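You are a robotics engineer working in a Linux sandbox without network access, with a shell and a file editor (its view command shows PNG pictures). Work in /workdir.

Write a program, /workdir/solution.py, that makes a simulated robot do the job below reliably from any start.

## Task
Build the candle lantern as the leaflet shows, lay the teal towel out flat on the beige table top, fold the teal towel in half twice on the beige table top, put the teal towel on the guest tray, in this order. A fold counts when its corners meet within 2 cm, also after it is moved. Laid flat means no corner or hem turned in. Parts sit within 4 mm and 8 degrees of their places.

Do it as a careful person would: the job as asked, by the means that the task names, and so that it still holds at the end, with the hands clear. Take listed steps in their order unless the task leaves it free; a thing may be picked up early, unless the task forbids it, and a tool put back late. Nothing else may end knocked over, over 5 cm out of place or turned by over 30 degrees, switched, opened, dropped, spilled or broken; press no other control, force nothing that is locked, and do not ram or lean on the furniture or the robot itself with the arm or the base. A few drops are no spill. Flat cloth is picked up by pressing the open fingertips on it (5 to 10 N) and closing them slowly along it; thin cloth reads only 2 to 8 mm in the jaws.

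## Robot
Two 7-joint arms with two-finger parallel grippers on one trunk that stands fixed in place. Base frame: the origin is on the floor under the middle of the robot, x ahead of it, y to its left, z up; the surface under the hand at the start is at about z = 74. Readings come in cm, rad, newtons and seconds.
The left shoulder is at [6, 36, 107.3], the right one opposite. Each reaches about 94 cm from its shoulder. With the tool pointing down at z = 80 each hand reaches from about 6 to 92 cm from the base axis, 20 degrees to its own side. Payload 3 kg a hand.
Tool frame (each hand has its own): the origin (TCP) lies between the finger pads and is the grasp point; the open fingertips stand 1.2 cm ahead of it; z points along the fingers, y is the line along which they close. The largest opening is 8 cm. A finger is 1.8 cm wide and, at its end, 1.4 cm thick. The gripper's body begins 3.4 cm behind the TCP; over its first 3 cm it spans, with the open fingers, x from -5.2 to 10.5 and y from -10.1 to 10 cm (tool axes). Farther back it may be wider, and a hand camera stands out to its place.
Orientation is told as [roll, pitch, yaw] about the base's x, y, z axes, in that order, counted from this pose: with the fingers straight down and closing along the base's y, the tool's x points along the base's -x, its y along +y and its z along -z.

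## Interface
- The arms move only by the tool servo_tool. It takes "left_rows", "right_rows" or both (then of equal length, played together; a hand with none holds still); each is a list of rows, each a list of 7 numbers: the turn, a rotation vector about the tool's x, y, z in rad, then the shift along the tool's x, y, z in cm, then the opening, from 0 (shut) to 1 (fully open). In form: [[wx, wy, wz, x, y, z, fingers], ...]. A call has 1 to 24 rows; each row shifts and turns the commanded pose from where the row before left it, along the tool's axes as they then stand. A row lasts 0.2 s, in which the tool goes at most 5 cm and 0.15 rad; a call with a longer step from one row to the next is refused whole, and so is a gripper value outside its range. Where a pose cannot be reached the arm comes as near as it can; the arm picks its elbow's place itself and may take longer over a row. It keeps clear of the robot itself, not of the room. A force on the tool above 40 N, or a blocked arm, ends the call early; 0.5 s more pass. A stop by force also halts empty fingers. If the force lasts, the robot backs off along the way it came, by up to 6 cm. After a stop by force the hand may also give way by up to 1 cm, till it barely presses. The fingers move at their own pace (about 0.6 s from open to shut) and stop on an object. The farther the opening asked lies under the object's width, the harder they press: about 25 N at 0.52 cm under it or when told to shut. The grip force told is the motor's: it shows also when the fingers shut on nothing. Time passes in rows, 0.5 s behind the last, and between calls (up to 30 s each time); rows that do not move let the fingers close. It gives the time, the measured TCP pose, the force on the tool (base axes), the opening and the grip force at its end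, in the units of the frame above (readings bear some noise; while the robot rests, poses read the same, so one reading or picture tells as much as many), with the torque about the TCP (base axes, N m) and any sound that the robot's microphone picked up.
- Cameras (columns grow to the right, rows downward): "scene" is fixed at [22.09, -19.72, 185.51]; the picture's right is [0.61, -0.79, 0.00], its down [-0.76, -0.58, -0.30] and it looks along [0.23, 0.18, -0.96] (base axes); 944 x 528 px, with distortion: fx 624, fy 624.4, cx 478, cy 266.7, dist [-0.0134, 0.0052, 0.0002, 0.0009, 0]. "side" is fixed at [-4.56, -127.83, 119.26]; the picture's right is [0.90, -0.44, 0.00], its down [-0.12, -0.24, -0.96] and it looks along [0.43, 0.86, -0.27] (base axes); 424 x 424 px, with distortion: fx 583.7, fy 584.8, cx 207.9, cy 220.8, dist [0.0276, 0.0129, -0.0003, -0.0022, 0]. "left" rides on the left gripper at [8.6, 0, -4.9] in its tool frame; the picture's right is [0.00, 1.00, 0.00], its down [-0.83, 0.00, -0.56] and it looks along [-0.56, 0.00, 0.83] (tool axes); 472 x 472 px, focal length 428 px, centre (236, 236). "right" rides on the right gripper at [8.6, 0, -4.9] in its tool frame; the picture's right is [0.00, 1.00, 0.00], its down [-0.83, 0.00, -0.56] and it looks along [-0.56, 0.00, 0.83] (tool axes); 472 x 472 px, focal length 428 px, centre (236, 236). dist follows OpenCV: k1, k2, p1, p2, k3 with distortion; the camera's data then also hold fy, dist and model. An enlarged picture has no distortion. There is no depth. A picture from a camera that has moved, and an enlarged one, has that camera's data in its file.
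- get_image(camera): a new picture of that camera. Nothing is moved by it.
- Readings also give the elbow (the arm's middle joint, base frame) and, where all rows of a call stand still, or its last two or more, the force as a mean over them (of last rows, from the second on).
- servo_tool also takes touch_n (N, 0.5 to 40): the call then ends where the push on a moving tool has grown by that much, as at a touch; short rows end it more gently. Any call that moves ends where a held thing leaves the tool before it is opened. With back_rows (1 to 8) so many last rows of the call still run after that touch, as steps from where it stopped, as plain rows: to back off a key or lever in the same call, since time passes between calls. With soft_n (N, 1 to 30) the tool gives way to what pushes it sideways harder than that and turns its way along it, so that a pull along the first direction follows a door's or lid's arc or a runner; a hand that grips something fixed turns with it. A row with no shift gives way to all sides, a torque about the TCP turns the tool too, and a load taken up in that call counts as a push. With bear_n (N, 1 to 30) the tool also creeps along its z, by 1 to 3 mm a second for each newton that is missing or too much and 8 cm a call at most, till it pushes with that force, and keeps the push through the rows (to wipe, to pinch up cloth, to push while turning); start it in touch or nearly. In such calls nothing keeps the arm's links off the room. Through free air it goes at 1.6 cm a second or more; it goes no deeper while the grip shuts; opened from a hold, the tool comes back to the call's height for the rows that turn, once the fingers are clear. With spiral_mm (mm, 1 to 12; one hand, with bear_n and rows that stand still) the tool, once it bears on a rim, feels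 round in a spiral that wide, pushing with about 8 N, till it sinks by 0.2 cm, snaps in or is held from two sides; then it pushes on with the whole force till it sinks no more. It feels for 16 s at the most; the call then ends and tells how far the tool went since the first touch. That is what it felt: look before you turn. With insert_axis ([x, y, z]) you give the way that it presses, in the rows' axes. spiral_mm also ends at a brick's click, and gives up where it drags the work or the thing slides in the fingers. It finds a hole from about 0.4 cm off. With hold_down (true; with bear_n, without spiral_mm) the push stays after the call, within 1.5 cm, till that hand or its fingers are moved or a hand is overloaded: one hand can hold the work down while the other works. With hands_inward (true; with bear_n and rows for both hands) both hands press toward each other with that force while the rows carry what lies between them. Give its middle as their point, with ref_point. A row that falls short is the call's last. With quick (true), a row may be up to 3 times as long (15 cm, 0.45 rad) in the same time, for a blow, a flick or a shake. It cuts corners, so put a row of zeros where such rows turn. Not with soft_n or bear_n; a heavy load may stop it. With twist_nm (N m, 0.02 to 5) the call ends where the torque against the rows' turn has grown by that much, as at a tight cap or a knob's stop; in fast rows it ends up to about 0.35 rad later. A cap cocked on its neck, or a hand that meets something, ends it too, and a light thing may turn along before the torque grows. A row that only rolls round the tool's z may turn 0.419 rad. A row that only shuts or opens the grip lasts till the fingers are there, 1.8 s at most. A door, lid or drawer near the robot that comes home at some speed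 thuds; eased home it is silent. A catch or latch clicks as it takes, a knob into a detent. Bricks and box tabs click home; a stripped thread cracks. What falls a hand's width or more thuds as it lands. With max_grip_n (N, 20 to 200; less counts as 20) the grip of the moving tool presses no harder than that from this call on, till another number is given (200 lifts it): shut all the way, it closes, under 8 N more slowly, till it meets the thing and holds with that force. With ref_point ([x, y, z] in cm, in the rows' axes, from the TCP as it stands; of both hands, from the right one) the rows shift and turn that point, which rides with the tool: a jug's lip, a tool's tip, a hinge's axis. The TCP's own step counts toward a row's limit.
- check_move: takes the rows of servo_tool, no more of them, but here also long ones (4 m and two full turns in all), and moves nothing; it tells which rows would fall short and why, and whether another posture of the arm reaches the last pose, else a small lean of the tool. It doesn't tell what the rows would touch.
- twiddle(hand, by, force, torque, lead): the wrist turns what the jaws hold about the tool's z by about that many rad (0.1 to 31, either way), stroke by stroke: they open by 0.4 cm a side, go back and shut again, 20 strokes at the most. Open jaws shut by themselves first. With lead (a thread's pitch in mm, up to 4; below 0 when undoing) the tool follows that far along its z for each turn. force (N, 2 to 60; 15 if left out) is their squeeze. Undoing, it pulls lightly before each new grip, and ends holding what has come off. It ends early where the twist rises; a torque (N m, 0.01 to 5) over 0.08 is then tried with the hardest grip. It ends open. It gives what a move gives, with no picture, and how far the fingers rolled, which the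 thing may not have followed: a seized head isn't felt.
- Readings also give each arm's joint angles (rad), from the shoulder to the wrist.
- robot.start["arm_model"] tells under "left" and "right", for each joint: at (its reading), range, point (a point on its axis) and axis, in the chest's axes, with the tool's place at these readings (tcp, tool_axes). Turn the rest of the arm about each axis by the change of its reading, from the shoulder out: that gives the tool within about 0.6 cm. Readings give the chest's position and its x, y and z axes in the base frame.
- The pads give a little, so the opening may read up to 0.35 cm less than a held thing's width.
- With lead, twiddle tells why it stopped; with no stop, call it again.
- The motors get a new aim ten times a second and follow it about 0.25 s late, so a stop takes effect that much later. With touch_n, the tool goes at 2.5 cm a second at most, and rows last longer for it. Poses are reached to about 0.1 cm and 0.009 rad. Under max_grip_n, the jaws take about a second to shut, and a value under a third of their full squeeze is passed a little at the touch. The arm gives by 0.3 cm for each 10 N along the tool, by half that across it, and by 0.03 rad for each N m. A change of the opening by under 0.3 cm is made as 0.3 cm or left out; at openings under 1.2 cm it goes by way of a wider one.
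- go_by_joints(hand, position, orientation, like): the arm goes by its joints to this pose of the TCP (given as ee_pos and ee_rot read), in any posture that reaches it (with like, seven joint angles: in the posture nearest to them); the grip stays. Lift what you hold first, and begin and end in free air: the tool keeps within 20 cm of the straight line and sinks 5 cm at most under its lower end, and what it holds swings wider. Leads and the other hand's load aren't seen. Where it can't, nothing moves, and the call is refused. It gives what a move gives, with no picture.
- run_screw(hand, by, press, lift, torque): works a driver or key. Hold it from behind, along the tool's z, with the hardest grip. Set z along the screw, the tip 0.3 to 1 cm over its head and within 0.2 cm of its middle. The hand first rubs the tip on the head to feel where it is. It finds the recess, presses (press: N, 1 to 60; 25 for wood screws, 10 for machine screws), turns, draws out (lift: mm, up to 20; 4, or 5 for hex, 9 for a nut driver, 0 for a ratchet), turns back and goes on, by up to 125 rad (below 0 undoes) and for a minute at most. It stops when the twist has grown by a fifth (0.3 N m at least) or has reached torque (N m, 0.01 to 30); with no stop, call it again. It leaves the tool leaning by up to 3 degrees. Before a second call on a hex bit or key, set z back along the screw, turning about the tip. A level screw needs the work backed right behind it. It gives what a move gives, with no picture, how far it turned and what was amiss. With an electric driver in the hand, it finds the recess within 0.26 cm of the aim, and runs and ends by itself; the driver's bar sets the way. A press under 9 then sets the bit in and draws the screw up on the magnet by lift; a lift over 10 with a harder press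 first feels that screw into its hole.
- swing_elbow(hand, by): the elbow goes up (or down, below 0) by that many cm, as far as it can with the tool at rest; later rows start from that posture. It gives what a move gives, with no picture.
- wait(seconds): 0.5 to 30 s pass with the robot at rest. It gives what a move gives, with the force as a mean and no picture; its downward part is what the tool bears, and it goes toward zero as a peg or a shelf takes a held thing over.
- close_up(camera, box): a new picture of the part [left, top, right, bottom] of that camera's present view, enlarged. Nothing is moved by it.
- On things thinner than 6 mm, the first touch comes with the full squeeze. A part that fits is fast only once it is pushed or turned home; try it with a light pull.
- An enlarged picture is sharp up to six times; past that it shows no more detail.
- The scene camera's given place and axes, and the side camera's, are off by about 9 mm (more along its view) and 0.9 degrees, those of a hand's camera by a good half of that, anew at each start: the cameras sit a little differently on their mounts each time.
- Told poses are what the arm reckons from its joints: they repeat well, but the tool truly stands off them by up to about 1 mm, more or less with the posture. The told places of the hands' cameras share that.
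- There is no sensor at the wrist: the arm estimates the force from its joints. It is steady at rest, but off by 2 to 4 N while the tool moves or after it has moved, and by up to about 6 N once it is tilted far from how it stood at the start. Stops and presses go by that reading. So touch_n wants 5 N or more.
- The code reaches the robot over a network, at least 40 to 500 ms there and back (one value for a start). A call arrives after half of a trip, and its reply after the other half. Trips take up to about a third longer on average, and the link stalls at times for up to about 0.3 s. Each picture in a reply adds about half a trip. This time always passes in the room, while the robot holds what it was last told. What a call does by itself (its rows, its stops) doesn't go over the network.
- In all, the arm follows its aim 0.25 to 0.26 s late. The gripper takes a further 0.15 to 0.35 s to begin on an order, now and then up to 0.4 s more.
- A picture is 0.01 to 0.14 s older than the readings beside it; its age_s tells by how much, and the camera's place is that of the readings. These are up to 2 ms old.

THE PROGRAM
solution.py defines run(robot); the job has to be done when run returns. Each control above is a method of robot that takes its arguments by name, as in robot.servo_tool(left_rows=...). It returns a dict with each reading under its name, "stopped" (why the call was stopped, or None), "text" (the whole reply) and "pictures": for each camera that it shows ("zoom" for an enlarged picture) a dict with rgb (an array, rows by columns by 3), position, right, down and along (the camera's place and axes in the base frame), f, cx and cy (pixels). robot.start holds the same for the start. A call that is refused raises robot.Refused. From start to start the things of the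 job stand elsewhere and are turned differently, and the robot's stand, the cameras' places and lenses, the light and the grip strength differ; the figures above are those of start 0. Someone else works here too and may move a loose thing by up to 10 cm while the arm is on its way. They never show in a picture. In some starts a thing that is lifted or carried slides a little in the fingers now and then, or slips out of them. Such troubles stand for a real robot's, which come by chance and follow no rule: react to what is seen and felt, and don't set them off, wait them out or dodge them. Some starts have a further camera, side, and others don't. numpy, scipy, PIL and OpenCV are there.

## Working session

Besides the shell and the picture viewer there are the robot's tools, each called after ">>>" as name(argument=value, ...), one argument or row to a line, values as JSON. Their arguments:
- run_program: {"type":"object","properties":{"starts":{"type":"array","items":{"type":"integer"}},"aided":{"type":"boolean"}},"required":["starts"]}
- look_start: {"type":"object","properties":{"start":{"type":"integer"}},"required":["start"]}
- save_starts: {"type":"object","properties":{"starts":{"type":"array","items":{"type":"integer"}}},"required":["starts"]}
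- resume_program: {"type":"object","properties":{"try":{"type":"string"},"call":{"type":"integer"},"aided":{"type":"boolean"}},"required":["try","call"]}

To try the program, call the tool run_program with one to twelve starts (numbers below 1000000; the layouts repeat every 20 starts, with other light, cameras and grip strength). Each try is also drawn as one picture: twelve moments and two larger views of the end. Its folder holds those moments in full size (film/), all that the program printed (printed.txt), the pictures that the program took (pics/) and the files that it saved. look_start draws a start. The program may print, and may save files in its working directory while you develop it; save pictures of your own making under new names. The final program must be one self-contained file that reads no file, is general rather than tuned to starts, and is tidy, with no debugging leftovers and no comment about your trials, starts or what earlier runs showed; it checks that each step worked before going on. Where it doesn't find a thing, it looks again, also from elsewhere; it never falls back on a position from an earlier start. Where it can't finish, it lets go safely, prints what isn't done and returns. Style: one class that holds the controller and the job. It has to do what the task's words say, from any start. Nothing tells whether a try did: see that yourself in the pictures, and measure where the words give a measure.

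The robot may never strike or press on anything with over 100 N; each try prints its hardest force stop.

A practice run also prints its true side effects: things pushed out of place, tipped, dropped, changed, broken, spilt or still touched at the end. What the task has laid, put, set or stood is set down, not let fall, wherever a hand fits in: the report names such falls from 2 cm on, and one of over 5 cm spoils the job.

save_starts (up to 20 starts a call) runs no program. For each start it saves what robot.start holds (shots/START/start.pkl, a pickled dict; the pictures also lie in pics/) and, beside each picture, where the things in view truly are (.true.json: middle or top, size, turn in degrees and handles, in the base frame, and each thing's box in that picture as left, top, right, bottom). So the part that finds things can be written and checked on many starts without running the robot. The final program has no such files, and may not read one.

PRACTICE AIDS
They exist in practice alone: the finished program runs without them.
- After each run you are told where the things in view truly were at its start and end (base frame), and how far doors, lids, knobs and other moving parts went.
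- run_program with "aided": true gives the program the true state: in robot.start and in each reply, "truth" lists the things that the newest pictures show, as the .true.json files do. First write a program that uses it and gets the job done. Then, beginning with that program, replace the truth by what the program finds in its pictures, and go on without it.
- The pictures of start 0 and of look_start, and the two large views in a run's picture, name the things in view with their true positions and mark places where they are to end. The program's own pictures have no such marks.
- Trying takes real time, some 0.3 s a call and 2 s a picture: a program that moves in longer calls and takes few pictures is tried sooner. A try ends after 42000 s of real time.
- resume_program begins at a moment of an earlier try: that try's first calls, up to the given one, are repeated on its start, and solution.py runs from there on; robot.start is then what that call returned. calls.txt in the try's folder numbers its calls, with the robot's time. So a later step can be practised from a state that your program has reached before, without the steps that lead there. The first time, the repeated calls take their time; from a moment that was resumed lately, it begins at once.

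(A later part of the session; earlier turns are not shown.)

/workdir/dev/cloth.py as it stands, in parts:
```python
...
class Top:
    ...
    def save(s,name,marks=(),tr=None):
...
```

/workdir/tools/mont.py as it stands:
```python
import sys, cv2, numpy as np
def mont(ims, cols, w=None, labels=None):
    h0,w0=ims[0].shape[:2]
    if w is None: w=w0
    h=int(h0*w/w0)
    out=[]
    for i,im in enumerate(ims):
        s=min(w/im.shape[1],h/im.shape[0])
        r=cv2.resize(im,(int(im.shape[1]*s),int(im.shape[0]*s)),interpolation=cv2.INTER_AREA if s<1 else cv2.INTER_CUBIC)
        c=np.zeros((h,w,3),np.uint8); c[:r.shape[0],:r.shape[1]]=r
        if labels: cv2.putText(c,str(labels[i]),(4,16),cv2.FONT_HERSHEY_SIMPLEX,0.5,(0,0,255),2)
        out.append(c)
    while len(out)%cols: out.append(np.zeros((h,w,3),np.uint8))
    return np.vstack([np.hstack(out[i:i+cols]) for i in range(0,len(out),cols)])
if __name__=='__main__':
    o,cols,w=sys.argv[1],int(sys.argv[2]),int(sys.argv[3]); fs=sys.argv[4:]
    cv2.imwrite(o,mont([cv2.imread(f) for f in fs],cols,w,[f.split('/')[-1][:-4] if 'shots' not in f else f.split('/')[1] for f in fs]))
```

```bash
cd /workdir; cut -c1-220 runs/057_start528/calls.txt | awk 'NR>=95 && NR<=190'; ls runs/057_start528/pics | grep png | tr '\n' ' '
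```

```text
95 166.7 s servo_tool
96 169.6 s servo_tool
97 171.8 s servo_tool
98 172.0 s get_image
99 173.9 s servo_tool
100 176.6 s servo_tool
101 178.4 s servo_tool
102 179.9 s servo_tool
103 181.6 s servo_tool
104 181.8 s get_image
105 184.1 s servo_tool
106 185.7 s go_by_joints
107 187.9 s servo_tool
108 188.1 s get_image
109 189.3 s servo_tool
110 189.5 s get_image
111 191.4 s servo_tool
112 191.6 s get_image
113 194.7 s servo_tool
114 196.6 s servo_tool
115 199.1 s servo_tool
116 202.1 s servo_tool
117 206.0 s servo_tool
118 209.4 s servo_tool
119 210.7 s servo_tool
120 212.5 s servo_tool
121 214.8 s servo_tool
122 217.3 s servo_tool
123 221.2 s servo_tool
124 221.4 s get_image
125 223.3 s servo_tool
126 223.5 s get_image
127 226.6 s servo_tool
128 228.8 s servo_tool
129 229.1 s get_image
130 231.5 s servo_tool
131 232.4 s servo_tool
132 233.9 s servo_tool
133 237.8 s servo_tool
134 239.9 s servo_tool
135 240.1 s get_image
136 243.8 s servo_tool
137 244.0 s get_image
138 247.8 s servo_tool
139 249.9 s servo_tool
140 250.1 s get_image
141 252.4 s servo_tool
142 254.9 s servo_tool
143 255.1 s get_image
144 256.9 s servo_tool
145 257.1 s get_image
146 258.7 s servo_tool
147 259.0 s get_image
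148 261.9 s servo_tool
149 262.1 s get_image
150 263.9 s servo_tool
151 264.1 s get_image
152 265.9 s servo_tool
153 266.2 s get_image
154 268.0 s servo_tool
155 268.2 s get_image
156 270.2 s servo_tool
157 270.4 s get_image
158 272.2 s servo_tool
159 272.5 s get_image
160 275.0 s servo_tool
161 278.1 s servo_tool
162 278.3 s get_image
163 279.9 s servo_tool
164 280.1 s get_image
165 281.6 s servo_tool
166 281.8 s get_image
167 283.8 s servo_tool
168 284.0 s get_image
169 285.4 s servo_tool
170 285.7 s get_image
171 287.3 s servo_tool
172 287.5 s get_image
173 289.5 s servo_tool
174 289.8 s get_image
175 291.4 s servo_tool
176 291.6 s get_image
177 293.2 s servo_tool
178 293.4 s get_image
179 296.0 s servo_tool
180 298.1 s servo_tool
181 298.3 s get_image
182 301.4 s servo_tool
183 303.3 s servo_tool
184 303.5 s get_image
185 305.3 s servo_tool
186 305.5 s get_image
187 307.3 s servo_tool
188 307.6 s get_image
189 309.4 s servo_tool
190 309.6 s get_image
000_left.png 000_right.png 000_scene.png 000_side.png 003_right.png 004_left.png 007_left.png 009_left.png 011_left.png 014_left.png 016_right.png 019_right.png 021_right.png 024_right.png 026_right.png 029_right.png 032_right.png 037_left.png 039_left.png 041_left.png 044_left.png 048_right.png 052_left.png 055_left.png 071_right.png 073_right.png 077_right.png 082_right.png 090_right.png 094_left.png 096_left.png 111_right.png 114_right.png 117_right.png 122_right.png 129_right.png 133_left.png 135_left.png 138_left.png 152_right.png 154_right.png 158_right.png 165_right.png 167_right.png 170_right.png 174_left.png 176_left.png 178_left.png 180_left.png 182_left.png 184_left.png 186_left.png 189_left.png 191_left.png 194_right.png 196_right.png 198_right.png 200_right.png 203_right.png 205_right.png 207_right.png 209_right.png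 211_right.png 214_right.png 218_left.png 220_left.png 222_left.png 224_left.png 226_left.png 228_left.png 232_right.png 234_right.png 236_right.png 238_right.png 240_right.png 242_right.png 244_right.png 246_right.png 248_right.png 253_right.png 256_left.png 258_left.png 260_left.png 262_left.png 264_left.png 267_left.png 270_right.png 272_right.png 274_right.png 276_right.png 278_right.png 280_right.png 282_right.png 285_right.png 287_right.png 290_right.png 293_left.png 295_left.png 297_left.png 300_left.png 302_left.png 304_left.png 307_right.png 309_right.png 311_right.png 313_right.png 315_right.png 317_right.png 320_right.png 322_right.png 324_right.png 327_right.png 330_left.png 332_left.png 334_left.png 337_left.png 339_left.png 341_left.png 344_right.png 346_right.png 348_right.png 350_right.png 352_right.png 354_right.png 357_right.png 359_right.png 361_right.png 364_right.png 367_left.png 369_left.png 371_left.png 373_left.png 375_left.png 378_left.png 381_right.png 383_right.png 385_right.png 387_right.png 389_right.png 391_right.png 393_right.png 395_right.png 397_right.png 401_right.png 
```

```bash
cd /workdir; sed -n 480,860p solution.py
```

```text
        """Finds standing parts by their rims, which agree between the views only at the right height."""
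        ground = lattice(np.arange(self.near + 1, self.near + 58, 0.3), np.arange(-62, self.wall, 0.3))
        shape = (len(np.unique(ground[:, 0])), -1)
        angles = np.linspace(0, 2 * math.pi, 20, endpoint=False)
        found = {}
        for name in names:
            part = PARTS[name]
            centres = np.c_[ground, np.full(len(ground), TABLE + part.height)]
            total, count = np.zeros(len(ground)), np.zeros(len(ground))
            for view in views:
                inner = ndimage.minimum_filter(view.free, 41, mode="constant")
                column, row = np.clip(self.pixels(view, centres), 0, len(inner) - 1).astype(int).T
                seen = inner[row, column] > 0
                if seen.any():
                    scores = np.zeros(len(ground))
                    scores[seen] = self.ring_scores(view, part.radii[:1], centres[seen], angles)
                    scores[cv2.blur(view.tint[..., 0], (15, 15))[row, column] < -0.27] /= 2    # the towel's weave
                    total += seen * np.log(ndimage.maximum_filter(scores.reshape(shape), 3).ravel() + 0.02)
                    count += seen
            scores = np.exp((total + math.log(0.4)) / (count + 1))
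            scores[(count < 2) | self.barred(ground)] = 0
            for other, foot in {**self.places, **found}.items():
                if other in found or other not in names:
                    scores[np.linalg.norm(ground - foot[:2], axis=1) < 4] = 0
            if scores.max() > part.clarity:
                found[name] = above(ground[scores.argmax()], 0)
        self.places.update(found)
        return found

    def fallen_spots(self, name, views):
        """Up to three places that have the colour of a part, the likeliest first."""
        part, total, count = PARTS[name], 0, 0
        for view in views:
            red, blue, _, seen = self.chart(view, part.radii[0])
            total = total + seen * ~is_teal(red, blue) * np.clip((blue - red) / part.hue, 0, 1)
            count = count + seen
        ground = lattice(GRID_X, GRID_Y)
        scores = cv2.GaussianBlur(total / (count + 0.3), (0, 0), 8).ravel()
        scores[self.barred(ground) | (np.abs(ground[:, 0] - self.near - 30) > 28) | (ground[:, 1] > self.wall - 2)] = 0
        spots = [foot[:2] for foot in self.places.values()]
        for _ in range(3):
            for spot in spots:
                scores[np.linalg.norm(ground - spot, axis=1) < 6] = 0
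            if scores.max() > 0.28:
                spots.append(ground[scores.argmax()])
        return spots[len(self.places):]

    def fit_fallen(self, view, name, spot):
        """How a part lies near a spot: its middle, and the ways that its top may point; or None."""
        part = PARTS[name]
        middle, angle, step, turns = above(spot, part.radii[0]), 0.0, 0.2, np.arange(0, math.pi, 0.09)
        for span in (15, 4, 3):
            centres = middle + step * lattice(*[np.arange(-span, span + 1)] * 2, [0])
            scores = np.array([self.fallen_scores(view, part, centres, angle + turn) for turn in turns])
            turn, centre = np.unravel_index(scores.argmax(), scores.shape)
            middle, angle = centres[centre], angle + turns[turn]
            step, turns = step / 2, np.linspace(-0.4, 0.4, 5) * step
        if scores.max() < 0.48:
            return None

        def wick(top):
            line = np.outer(np.arange(-0.6, 0.61, 0.05), np.cross(top, (0, 0, 1)))
            points = middle + (part.height / 2 + 0.6) * top + line
            light = cv2.remap(view.tint, self.pixels(view, points[None]), None, cv2.INTER_LINEAR)[0, :, 2]
            return np.max(ndimage.grey_closing(light, 11) - light)

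        tops = [end * vec(math.cos(angle), math.sin(angle), 0) for end in (1, -1)]
        return Record(middle=middle, tops=[max(tops, key=wick)] if name == "candle" else tops, score=scores.max())

    def part_views(self):
        """Views of the left part of the table, where the lantern's parts are laid out. If the left camera
        is dazzled, the right hand takes them from its own side."""
        if "left" in self.dazzled:
            self.park("left")
            poses = [self.viewpoint(above((x, 33), 0), 48, 0, yaw)
                     for x, yaw in ((62, 1.0), (62, 1.4), (46, 1.7), (46, 1.2))]
            views = list(self.views_from("right", poses))
            self.park("right")
            return views
        left = min(self.wall - 22, 43)
        spots = [(20, left - 14), (20, left), (32, left - 3), (32, left - 17)]
        return list(self.views_from("left", [self.overlook("left", (self.near + x, y), 52, 0.45) for x, y in spots]))

    def survey(self):
        """Finds the tray, the table's edges, the leaflet and the parts, and calibrates both cameras."""
        self.travel({"left": self.viewpoint(above((46, 28), 0), 56, 0.5)})
        far_view = self.find_tray()
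        first_view = self.look("left")
        if "left" not in self.dazzled:
            self.find_edges([first_view])
        views = self.part_views()
        self.find_edges(views)
        for shift, least in ((0, 0.6), (8, 0.55), (-8, 0.45)):
            spot = self.near + 34 + shift, self.tray.middle[1] + 26
            views += self.views_from("right", [self.overlook("right", spot, 52, 0.3)])
            self.find_leaflet(views, least)
            if self.leaflet:
                break
        else:
            raise RuntimeError("the leaflet was not found")
        for _ in range(3):
            poses = [self.viewpoint(self.pocket, *stance)
                     for stance in ((19, 0.4, 0), (10, 0, 0), (13, 0, 1.3), (18, 0, 0.2), (13, 0, -1.5))]
            poses = [pose for pose in poses if self.strain("right", *pose[:2]) < 1]
            if self.calibrate("right", POCKET.radii, self.pocket, [far_view, *self.views_from("right", poses)]):
                break
            far_view = self.find_tray()
        else:
            raise RuntimeError("the tray's pocket was not found")
        self.find_tray()
        self.park("right")
        self.find_parts(list(PARTS), views[:4])
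        for name in sorted(self.places, key=lambda name: np.linalg.norm(self.places[name][:2] - (55, 25))):
            rim = self.places[name] + (0, 0, PARTS[name].height)
            close = max(11, 17 - PARTS[name].height)
            poses = [self.viewpoint(rim, *stance)
                     for stance in ((21, 0.2, -1), (21, 0.2, 0), (close, 0, 0.3), (20, 0.2, 1))]
            poses = [pose for pose in poses if self.strain("left", *pose[:2]) < 1 and self.room(*pose[:2]) > 2]
            if len(poses) > 2 and self.calibrate("left", PARTS[name].radii, rim, list(self.views_from("left", poses))):
                break

    def find_towel(self, view, height=0.4):
        """The towel's outline in a view: its points, area and rectangle, and its tips, sharpest first."""
        red, blue, _, seen = self.chart(view, height)
        mask = ndimage.binary_opening(seen & is_teal(red, blue))
        mask = largest(ndimage.binary_fill_holes(ndimage.binary_closing(mask, iterations=2)))
        points = cells(mask)
        if len(points) * CELL ** 2 < 15:
            return None
        disc = cv2.getStructuringElement(cv2.MORPH_ELLIPSE, (25, 25)).astype(np.float32)
        angles = 360 * cv2.filter2D((mask | ~seen).astype(np.float32), -1, disc / disc.sum())
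        rim = mask & ~ndimage.binary_erosion(mask) & (angles < max(155, angles[mask].min() + 10))
        tips = []
        for angle, point in sorted(zip(angles[rim], cells(rim)), key=lambda pair: pair[0]):
            if all(np.linalg.norm(point - tip.point) > 2.6 for tip in tips):
                inward = unit(points[np.linalg.norm(points - point, axis=1) < 4.5].mean(0) - point)
                tips.append(Record(point=point, inward=inward, angle=float(angle)))
        return Record(points=points, area=len(points) * CELL ** 2, tips=tips, box=rectangle(points), view=view,
                      whole=not (ndimage.binary_dilation(mask, iterations=3) & ~seen).any())

    def hem_score(self, view, start, end):
        """The share of the way between two points along which the view shows an unbroken hem."""
        shares, offsets = lattice(np.linspace(0.08, 0.92, 50), np.arange(-2.5, 2.55, 0.1)).T
        points = start + np.outer(shares, end - start) + np.outer(offsets, unit(across(end - start)))
        pixels = self.pixels(view, np.c_[points, np.full(len(points), TABLE + 0.8)]).reshape(50, -1, 2)
        strip = cv2.remap(view.tint, pixels, None, cv2.INTER_LINEAR)
        steps = np.linalg.norm(ndimage.gaussian_filter(strip, (0.8, 1, 0), order=(0, 1, 0)), axis=2)
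        best = np.zeros(steps.shape[1])
        for row in np.clip(steps / 0.02 - 0.5, 0, 1):
            best = ndimage.maximum_filter1d(best, 5) + row
        return best.max() / len(steps)

    def find_corners(self, view, tip, ways):
        """Measures how well the layers of the folded towel meet at its free corner, which is near tip.

        Counted along the two ways that lead inward from there, outer is the corner of the outline and
        top that of the top layer: the innermost point from which an edge runs along each way. spread
        allows for the bottom layer, which the first fold leaves hidden a little inward along the second way.
        """
        ticks = np.arange(-3, 8, 0.05)
        ground = lattice(ticks, ticks)
        pixels = self.pixels(view, tip + np.c_[ground @ ways, np.zeros(len(ground))]).reshape(len(ticks), -1, 2)
        patch = cv2.remap(np.log(view.picture["rgb"].astype(np.float32) + 20), pixels, None, cv2.INTER_LINEAR)
        red, blue, _ = cv2.split(cv2.remap(view.tint, pixels, None, cv2.INTER_LINEAR))
        cloth = largest(ndimage.binary_opening(is_teal(red, blue), iterations=2))
        runs = []
        for image in (patch, patch.transpose(1, 0, 2)):
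            slope = ndimage.gaussian_filter(image, (1.3, 3, 0), order=(1, 0, 0))
            edge = np.linalg.norm(slope - ndimage.gaussian_filter1d(slope, 3, 0), axis=2)
            run = np.clip(0.4 * edge / np.median(edge[120:, 120:]) - 0.6, 0, 1)
            for column in reversed(range(len(ticks) - 2)):
                onward = np.maximum(run[:, column + 1], 0.98 * ndimage.maximum_filter1d(run[:, column + 2], 3))
                run[:, column] = 0.975 * onward + 0.025 * run[:, column]
            runs.append(run)
        scores = np.minimum(runs[0], runs[1].T) * ndimage.binary_dilation(cloth, iterations=6)
        scores = ndimage.gaussian_filter(scores, 1)[:160, :160]
        if scores.max() < 0.65 or not cloth.any():
            raise RuntimeError("the folded towel shows no corner")
        rim = ground[cloth.ravel()]
        outer = rim[rim.sum(1) < rim.sum(1).min() + 3].min(0)
        peaks = scores == ndimage.maximum_filter(scores, 11)
        corners, scores = ticks[np.argwhere(peaks)], scores[peaks]
        clearest = scores[np.linalg.norm(corners - outer, axis=1) > 0.7].max()
        corners = corners[scores >= np.clip(clearest - 0.05, 0.65, 0.8)]
        top = corners[corners.sum(1).argmax()]
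        spread = max(np.linalg.norm(corners - outer, axis=1).max(), math.dist(top, outer + (0, 1.3)))
        return Record(outer=tip[:2] + outer @ ways, top=tip[:2] + top @ ways, lag=top - outer, spread=spread)

    # ------------------------------------------------------------------ the lantern

    def sight_ring(self, hand, radii, guess, axes):
        """Hovers over a ring and measures its centre, always from the same place in the tool's axes."""
        for _ in range(3):
            self.travel({hand: (guess - axes @ (2.5, 0, 13), axes)})
            view = self.look(hand)
            centre, score = self.fit_ring(view, radii, guess, 2.0)
            if score < 0.45:
                return None, view
            if np.linalg.norm(centre - guess) < 0.8:
                break
            guess = centre
        return centre, view

    def foot_offset(self, view, name):
        """How far along the tool's x a held part's foot stands, by the arc that faces the camera."""
        part, (position, axes) = PARTS[name], self.pose[view.hand]
        angles = heading(axes[:, 0]) + np.linspace(-1.15, 1.15, 48)
        foot, score = self.fit_ring(view, part.radii[:1], position - (0, 0, part.grip), 0.9, angles=angles)
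        return (foot - position)[:2] @ axes[:2, 0] if score > 0.4 else None

    def search(self, name):
        """Looks for a part that is not where it was: round that place, then all over the table."""
        sweeps = [("left", [(self.near + x, self.wall - y) for x in (10, 24, 36) for y in (22, 38)]),
                  ("right", [(self.near + x, self.tray.middle[1] + y) for y in (44, 22, 2) for x in (10, 24, 36)])]
        if name in self.last_seen:
            spot = self.last_seen.pop(name)[:2]
            spot[1] = min(spot[1], self.wall - 20)
            sweeps.insert(0, ("left" if spot[1] > 5 else "right", spot + [(0, -6), (0, 5), (9, 0)]))
        for hand, spots in sweeps:
            self.park(OTHER[hand])
            poses = [self.overlook(hand, (max(x, 40), y), 50, 0.45 if x > 36 else 0.7) for x, y in spots]
            views = self.part_views() if hand == "left" and hand in self.dazzled else list(self.views_from(hand, poses))
            if self.find_parts([name], views):
                return
            if PARTS[name].hue and any(self.stand_up(name, spot) for spot in self.fallen_spots(name, views)):
                return
        self.mirages.clear()
        raise RuntimeError(f"the {name} was not found")

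    def stand_up(self, name, spot):
        """Stands a part up that has fallen near a spot; returns whether it lay there.

        The hand takes it with the wrist leaning over its top and tips it upright. Where the arm has no
        room for that, the part is first laid down in a better place.
        """
        part, hand = PARTS[name], "left" if spot[1] > 8 else "right"
        shoulder = vec(6, 36 * SIDE[hand])
        self.park(OTHER[hand])
        for _ in range(3):
            lie = self.fit_fallen(self.look_down(hand, above(spot, part.radii[0]), 22), name, spot)
            if not lie:
                return False
            grips = []
            for top, (pitch, flip) in itertools.product(lie.tops, ((0.85, 0), (0, 0), (0, math.pi))):
                point = above(lie.middle + (part.height / 2 - 0.56 * part.radii[0]) * top, max(part.radii[0], 2.2))
                grip = self.stance(hand, point, {wrap(heading(top) + flip): 0}, (pitch,))
                grip.point = point
                grip.cost += 20 * grip.fault - 10 * pitch * np.sign(top[:2] @ unit(spot - shoulder) + 0.35)
                grips.append(grip)
            grip = min(grips, key=lambda grip: grip.cost)
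            self.travel({hand: (grip.point + (0, 0, 12), grip.axes, OPEN)})
            self.move({hand: [(grip.point + (0, 0, 5),)]}, 3)
            self.grasp(hand, name, grip.point)
            self.rise([hand], 10, 1.0)
            foot = self.free_spot([hand])
            spot, yaws = foot[:2], [wrap(heading(foot[:2] - shoulder) + turn) for turn in (-1.57, 1.57)]
            ease = {yaw: abs(wrap(yaw - grip.yaw)) for yaw in yaws}
            stance = self.stance(hand, foot + (0, 0, part.grip), ease, (-0.62 if grip.pitch else 0,))
            self.set_down(hand, foot, stance.axes)
            if grip.pitch:
                self.park(hand)
                return True
            del self.places[name]
        return False

    def part_stance(self, hand, name, foot, pitches):
        yaws = {yaw: 0.4 * abs(yaw) for yaw in np.arange(-1.8, 1.81, 0.2)}
        return self.stance(hand, foot + (0, 0, PARTS[name].grip), yaws, pitches, ignore=name)

    def grasp(self, hand, name, grip):
        if self.move({hand: [(grip,)]}, 0.5, touch_n=9) and self.at(hand)[2] > grip[2] + 0.4:
            raise RuntimeError(f"the fingers met something on the way down to the {name}")
        self.fingers([hand], [0])
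        if not -0.6 < self.gap(hand) - 2 * PARTS[name].radii[0] < 0.3:
            raise RuntimeError(f"the fingers missed the {name}")
        self.held[hand] = name

    def pick(self, hand, name):
        """Takes a part by its sides, looking twice on the way down, and lifts it gently. A dazzled camera
        may not show the white candle, which is then taken where the other one saw it. Returns by how
        much foot_offset is out for this part."""
        part, foot = PARTS[name], self.places[name]
        stance = self.part_stance(hand, name, foot, (0, 0.15, 0.3, 0.45, -0.15) if hand == "left" else (0,))
        self.opening[hand] = OPEN
        rim, _ = self.sight_ring(hand, part.radii, foot + (0, 0, part.height), stance.axes)
        if rim is not None:
            self.move({hand: [(rim + (0, 0, 6),), (rim + (0, 0, 3),)]}, 3)
            nearer, score = self.fit_ring(self.look(hand), part.radii, rim, 1.0, 1.2)
        if rim is not None and score > 0.45 and math.dist(nearer[:2], rim[:2]) < 0.8:
            self.places[name] = foot = rim - (0, 0, part.height)
        else:
            self.last_seen[name] = self.places.pop(name)
            if name != "candle" or hand not in self.dazzled:
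                self.mirages.append(foot)
                raise RuntimeError(f"the {name} is no longer where it was")
        self.grasp(hand, name, foot + (0, 0, part.grip))
        expected = (foot - self.at(hand))[:2] @ self.pose[hand][1][:2, 0]
        seen = self.foot_offset(self.look(hand), name) if hand == "right" else None
        self.rise([hand], 8, 1.0)
        self.places.pop(name, None)
        return seen - expected if seen is not None and abs(seen - expected) < 0.35 else 0

    def free_spot(self, hands):
        """A place on the table, away from the other things, that these hands reach."""
        def freedom(xy):
            gaps = [np.linalg.norm(xy - foot[:2]) - 9 for foot in self.places.values()]
            gaps.append(np.linalg.norm(self.clutter - xy, axis=1).min() - 5)
            gaps += [4 - 2 * self.strain(hand, above(xy, height), attitude()) for hand in hands for height in (3, 20)]
            return min(gaps) - 0.02 * np.linalg.norm(xy - self.at(hands[0])[:2]) - 0.2 * max(0, xy[1] - 14)

        spots = lattice(self.near + np.arange(7, 29, 2), np.arange(self.tray.middle[1] + 20, self.wall - 14, 2))
        return above(max(spots, key=freedom), 0)

    def set_down(self, hand, foot, axes=None):
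        """Lowers the held part onto the table, however far it has slid in the fingers. Without axes,
        the tool keeps the pitch that it has."""
        name = self.held[hand]
        grip = foot + (0, 0, PARTS[name].grip)
        if axes is None:
            axes = self.part_stance(hand, name, foot, (math.asin(self.pose[hand][1][2, 0]),)).axes
        self.travel({hand: (grip + (0, 0, 9), axes)})
        if self.move({hand: [(above(foot, PARTS[name].height + 1.5),)]}, 0.4, touch_n=9):
            self.clutter = np.vstack([self.clutter, foot[:2]])
            self.rise([hand], 6)
            raise RuntimeError(f"something lies where the {name} was to stand")
        self.move({hand: [(above(foot, 1.7),)]}, 0.3, touch_n=6)
        self.fingers([hand], [OPEN])
        self.held[hand], self.places[name] = None, foot
        self.rise([hand], 12)

    def insert(self, name, bias):
        """Lowers the held part into its seat, lets go once it is home, and checks how it stands."""
        part, cup = PARTS[name], PARTS["cup"]
        radii, height = (POCKET.radii, POCKET.height) if name == "cup" else (cup.radii, cup.seat + cup.height)
        axes = attitude()
        self.travel({"right": (above(self.pocket[:2] - 14 * self.tray.axis + (0, 15), part.grip + 9), axes)})
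        for _ in range(4):
            target, view = self.sight_ring("right", radii, above(self.pocket, height), axes)
            if target is None:
                raise RuntimeError(f"the seat of the {name} is no longer where it was")
            self.pocket = above(target, POCKET.height)
            offset = self.foot_offset(view, name)
            if offset is None or abs(offset - bias) > 0.7:
                raise RuntimeError(f"the {name} has slid in the fingers")
            home = above(target - (offset - bias) * axes[:, 0], part.seat + part.grip)
            self.move({"right": [(above(home, part.lip + part.grip + 3),),
                                 (above(home, part.lip + part.grip + 1),)]}, 2.5)
            self.move({"right": [(home - (0, 0, 0.5),)]}, 0.4, touch_n=6)
            if 0.35 < self.at("right")[2] - home[2] < 2.3:
                self.fingers(["right"], [0, 0], bear_n=8, spiral_mm=3)
            if abs(self.at("right")[2] - home[2]) < 0.35:
                break
            self.rise(["right"], part.lip + 1, 1.5)
        else:
            raise RuntimeError(f"the {name} does not go into its seat")
        self.fingers(["right"], [OPEN])
        self.held["right"], self.places[name] = None, above(target, part.seat)
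        self.move({"right": [(above(self.at("right"), part.seat + part.height + 3),)]}, 2)
        if not self.seated(name):
            raise RuntimeError(f"the {name} does not stand in its seat")
        del self.places[name]

    def seated(self, name):
        part = PARTS[name]
        rim, _ = self.sight_ring("right", part.radii, above(self.pocket, part.seat + part.height), attitude())
        return rim is not None and np.linalg.norm((rim - self.pocket)[:2]) < 0.55

    def build_lantern(self):
        self.survey()
        self.clutter = self.look_at_towel().points[::20]
        for name in PARTS:
            self.mirages.clear()
            for _ in range(8):
                try:
                    if name not in self.places:
                        self.search(name)
                    if self.strain("right", self.places[name] + (3, 3, 20), attitude()) > 0:
                        self.park("right")
                        self.pick("left", name)
                        self.set_down("left", self.free_spot(HANDS))
                    self.park("left")
```

```bash
cd /workdir; cat tools/pk.py; ls runs/057_start528/film; python3 - <<'E'
from PIL import Image, ImageDraw
import glob
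fs=['133_left','135_left','138_left','152_right','154_right','158_right','165_right','167_right']
W=400
im=Image.new('RGB',(4*W,2*W))
for i,f in enumerate(fs):
    p=Image.open(f'runs/057_start528/pics/{f}.png').convert('RGB').resize((W,W))
    ImageDraw.Draw(p).text((5,5),f,fill=(255,0,0))
    im.paste(p,((i%4)*W,(i//4)*W))
im.save('v/a.png')
E
```

```text
import sys,pickle,cv2,subprocess,os
os.makedirs('/tmp/pk',exist_ok=True); out=[]
for f in sys.argv[3:]:
    if f.endswith('.pkl'):
        n='/tmp/pk/'+f.split('/')[-2].replace('start','')+'_'+os.path.basename(f)[:-4]+'.png'; cv2.imwrite(n,pickle.load(open(f,'rb'))[0]['rgb'][...,::-1]); out.append(n)
    else: out.append(f)
subprocess.run(['python','/workdir/tools/mont.py','/workdir/v/a.png',sys.argv[1],sys.argv[2]]+out)
00_0s.png
01_24s.png
02_50s.png
03_76s.png
04_102s.png
05_131s.png
06_180s.png
07_227s.png
08_285s.png
09_357s.png
10_442s.png
11_522s.png
```

View /workdir/v/a.png

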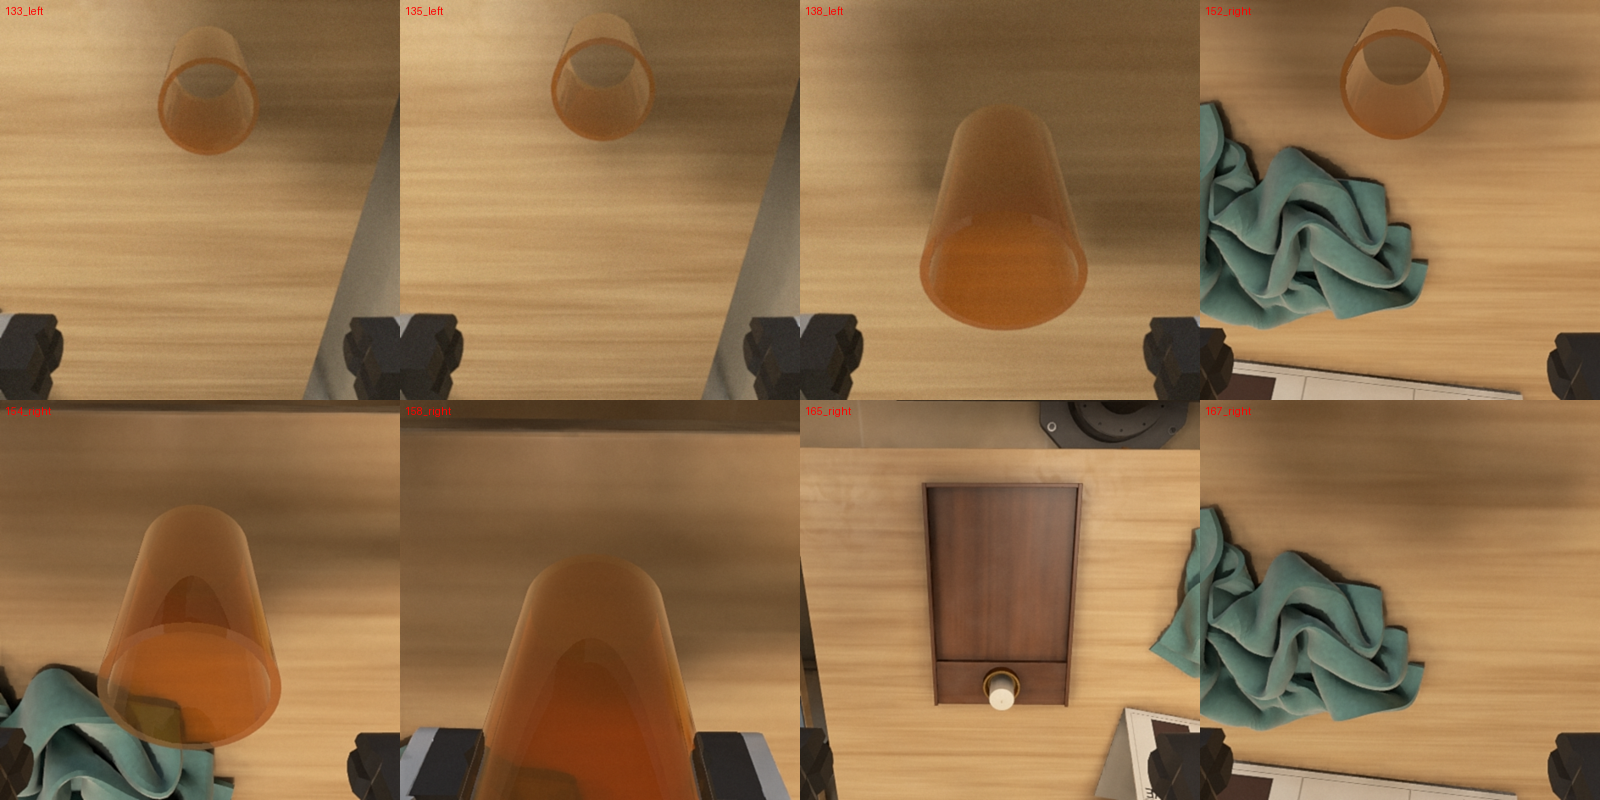

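```bash
cd /workdir; cat tools/ends.py; echo ------; ls tools; ls runs/057_start540
```

```text
import numpy as np, itertools
E={521:[[57.4,-37.8,77.6],[57.5,-38.0,74.9],[57.9,-37.8,75.7],[57.9,-37.1,76.5]],
523:[[65.1,-34.5,76.2],[65.9,-35.8,75.4],[65.2,-36.0,74.9],[64.6,-35.7,78.2]],
525:[[65.2,-30.1,76.3],[65.2,-30.8,75.5],[64.9,-31.0,74.9],[64.7,-31.4,77.5]],
527:[[59.7,-30.5,75.0],[59.8,-31.0,78.0],[60.6,-30.2,76.2],[60.0,-30.5,75.6]],
528:[[52.0,-26.8,77.1],[51.1,-29.6,74.9],[51.3,-28.5,75.3],[52.0,-25.7,74.9]],
531:[[61.0,-24.1,78.1],[60.8,-23.2,74.9],[61.2,-23.2,75.4],[61.1,-22.6,77.0]],
532:[[62.3,-31.5,76.4],[62.1,-31.9,75.4],[61.3,-31.7,74.9],[61.6,-32.4,77.7]],
534:[[72.6,-40.3,76.1],[72.7,-41.0,75.5],[71.9,-41.2,74.9],[71.7,-41.1,76.7]],
535:[[67.6,-27.0,76.3],[67.2,-27.3,75.6],[66.2,-27.5,74.9],[67.3,-28.6,76.6]],
536:[[60.9,-29.6,76.3],[60.9,-29.8,75.5],[60.4,-29.8,74.9],[60.8,-31.2,78.3]],
537:[[61.1,-26.5,74.9],[60.1,-25.6,77.2],[60.7,-25.1,75.9],[61.5,-26.2,75.6]]}
for k,K in E.items():
    K=np.array(K); 
    print(k,'all pairs xy %.2f'%max(np.linalg.norm((a-b)[:2]) for a,b in itertools.combinations(K,2)),
      'neighbours xy %.2f'%max(np.linalg.norm((K[i]-K[i-1])[:2]) for i in range(4)),
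      'all pairs 3d %.2f'%max(np.linalg.norm(a-b) for a,b in itertools.combinations(K,2)),
      'from mean %.2f'%np.linalg.norm((K-K.mean(0))[:,:2],axis=1).max(),'z span %.1f'%np.ptp(K[:,2]))
------
build.sh
ctx.sh
dd.py
ed.py
ends.py
expo.py
f1.py
f2.py
f2g.py
f2h.py
f3.py
fd.py
go.sh
lg.py
lt.py
mock.py
mont.py
pk.py
sm.py
st.py
tg.py
tg43.py
tg5.py
tg6.py
tg7.py
tg8.py
tk.py
tk2.py
tk3.py
tl.py
calls.txt
film
film.png
pics
printed.txt
solution.py
```

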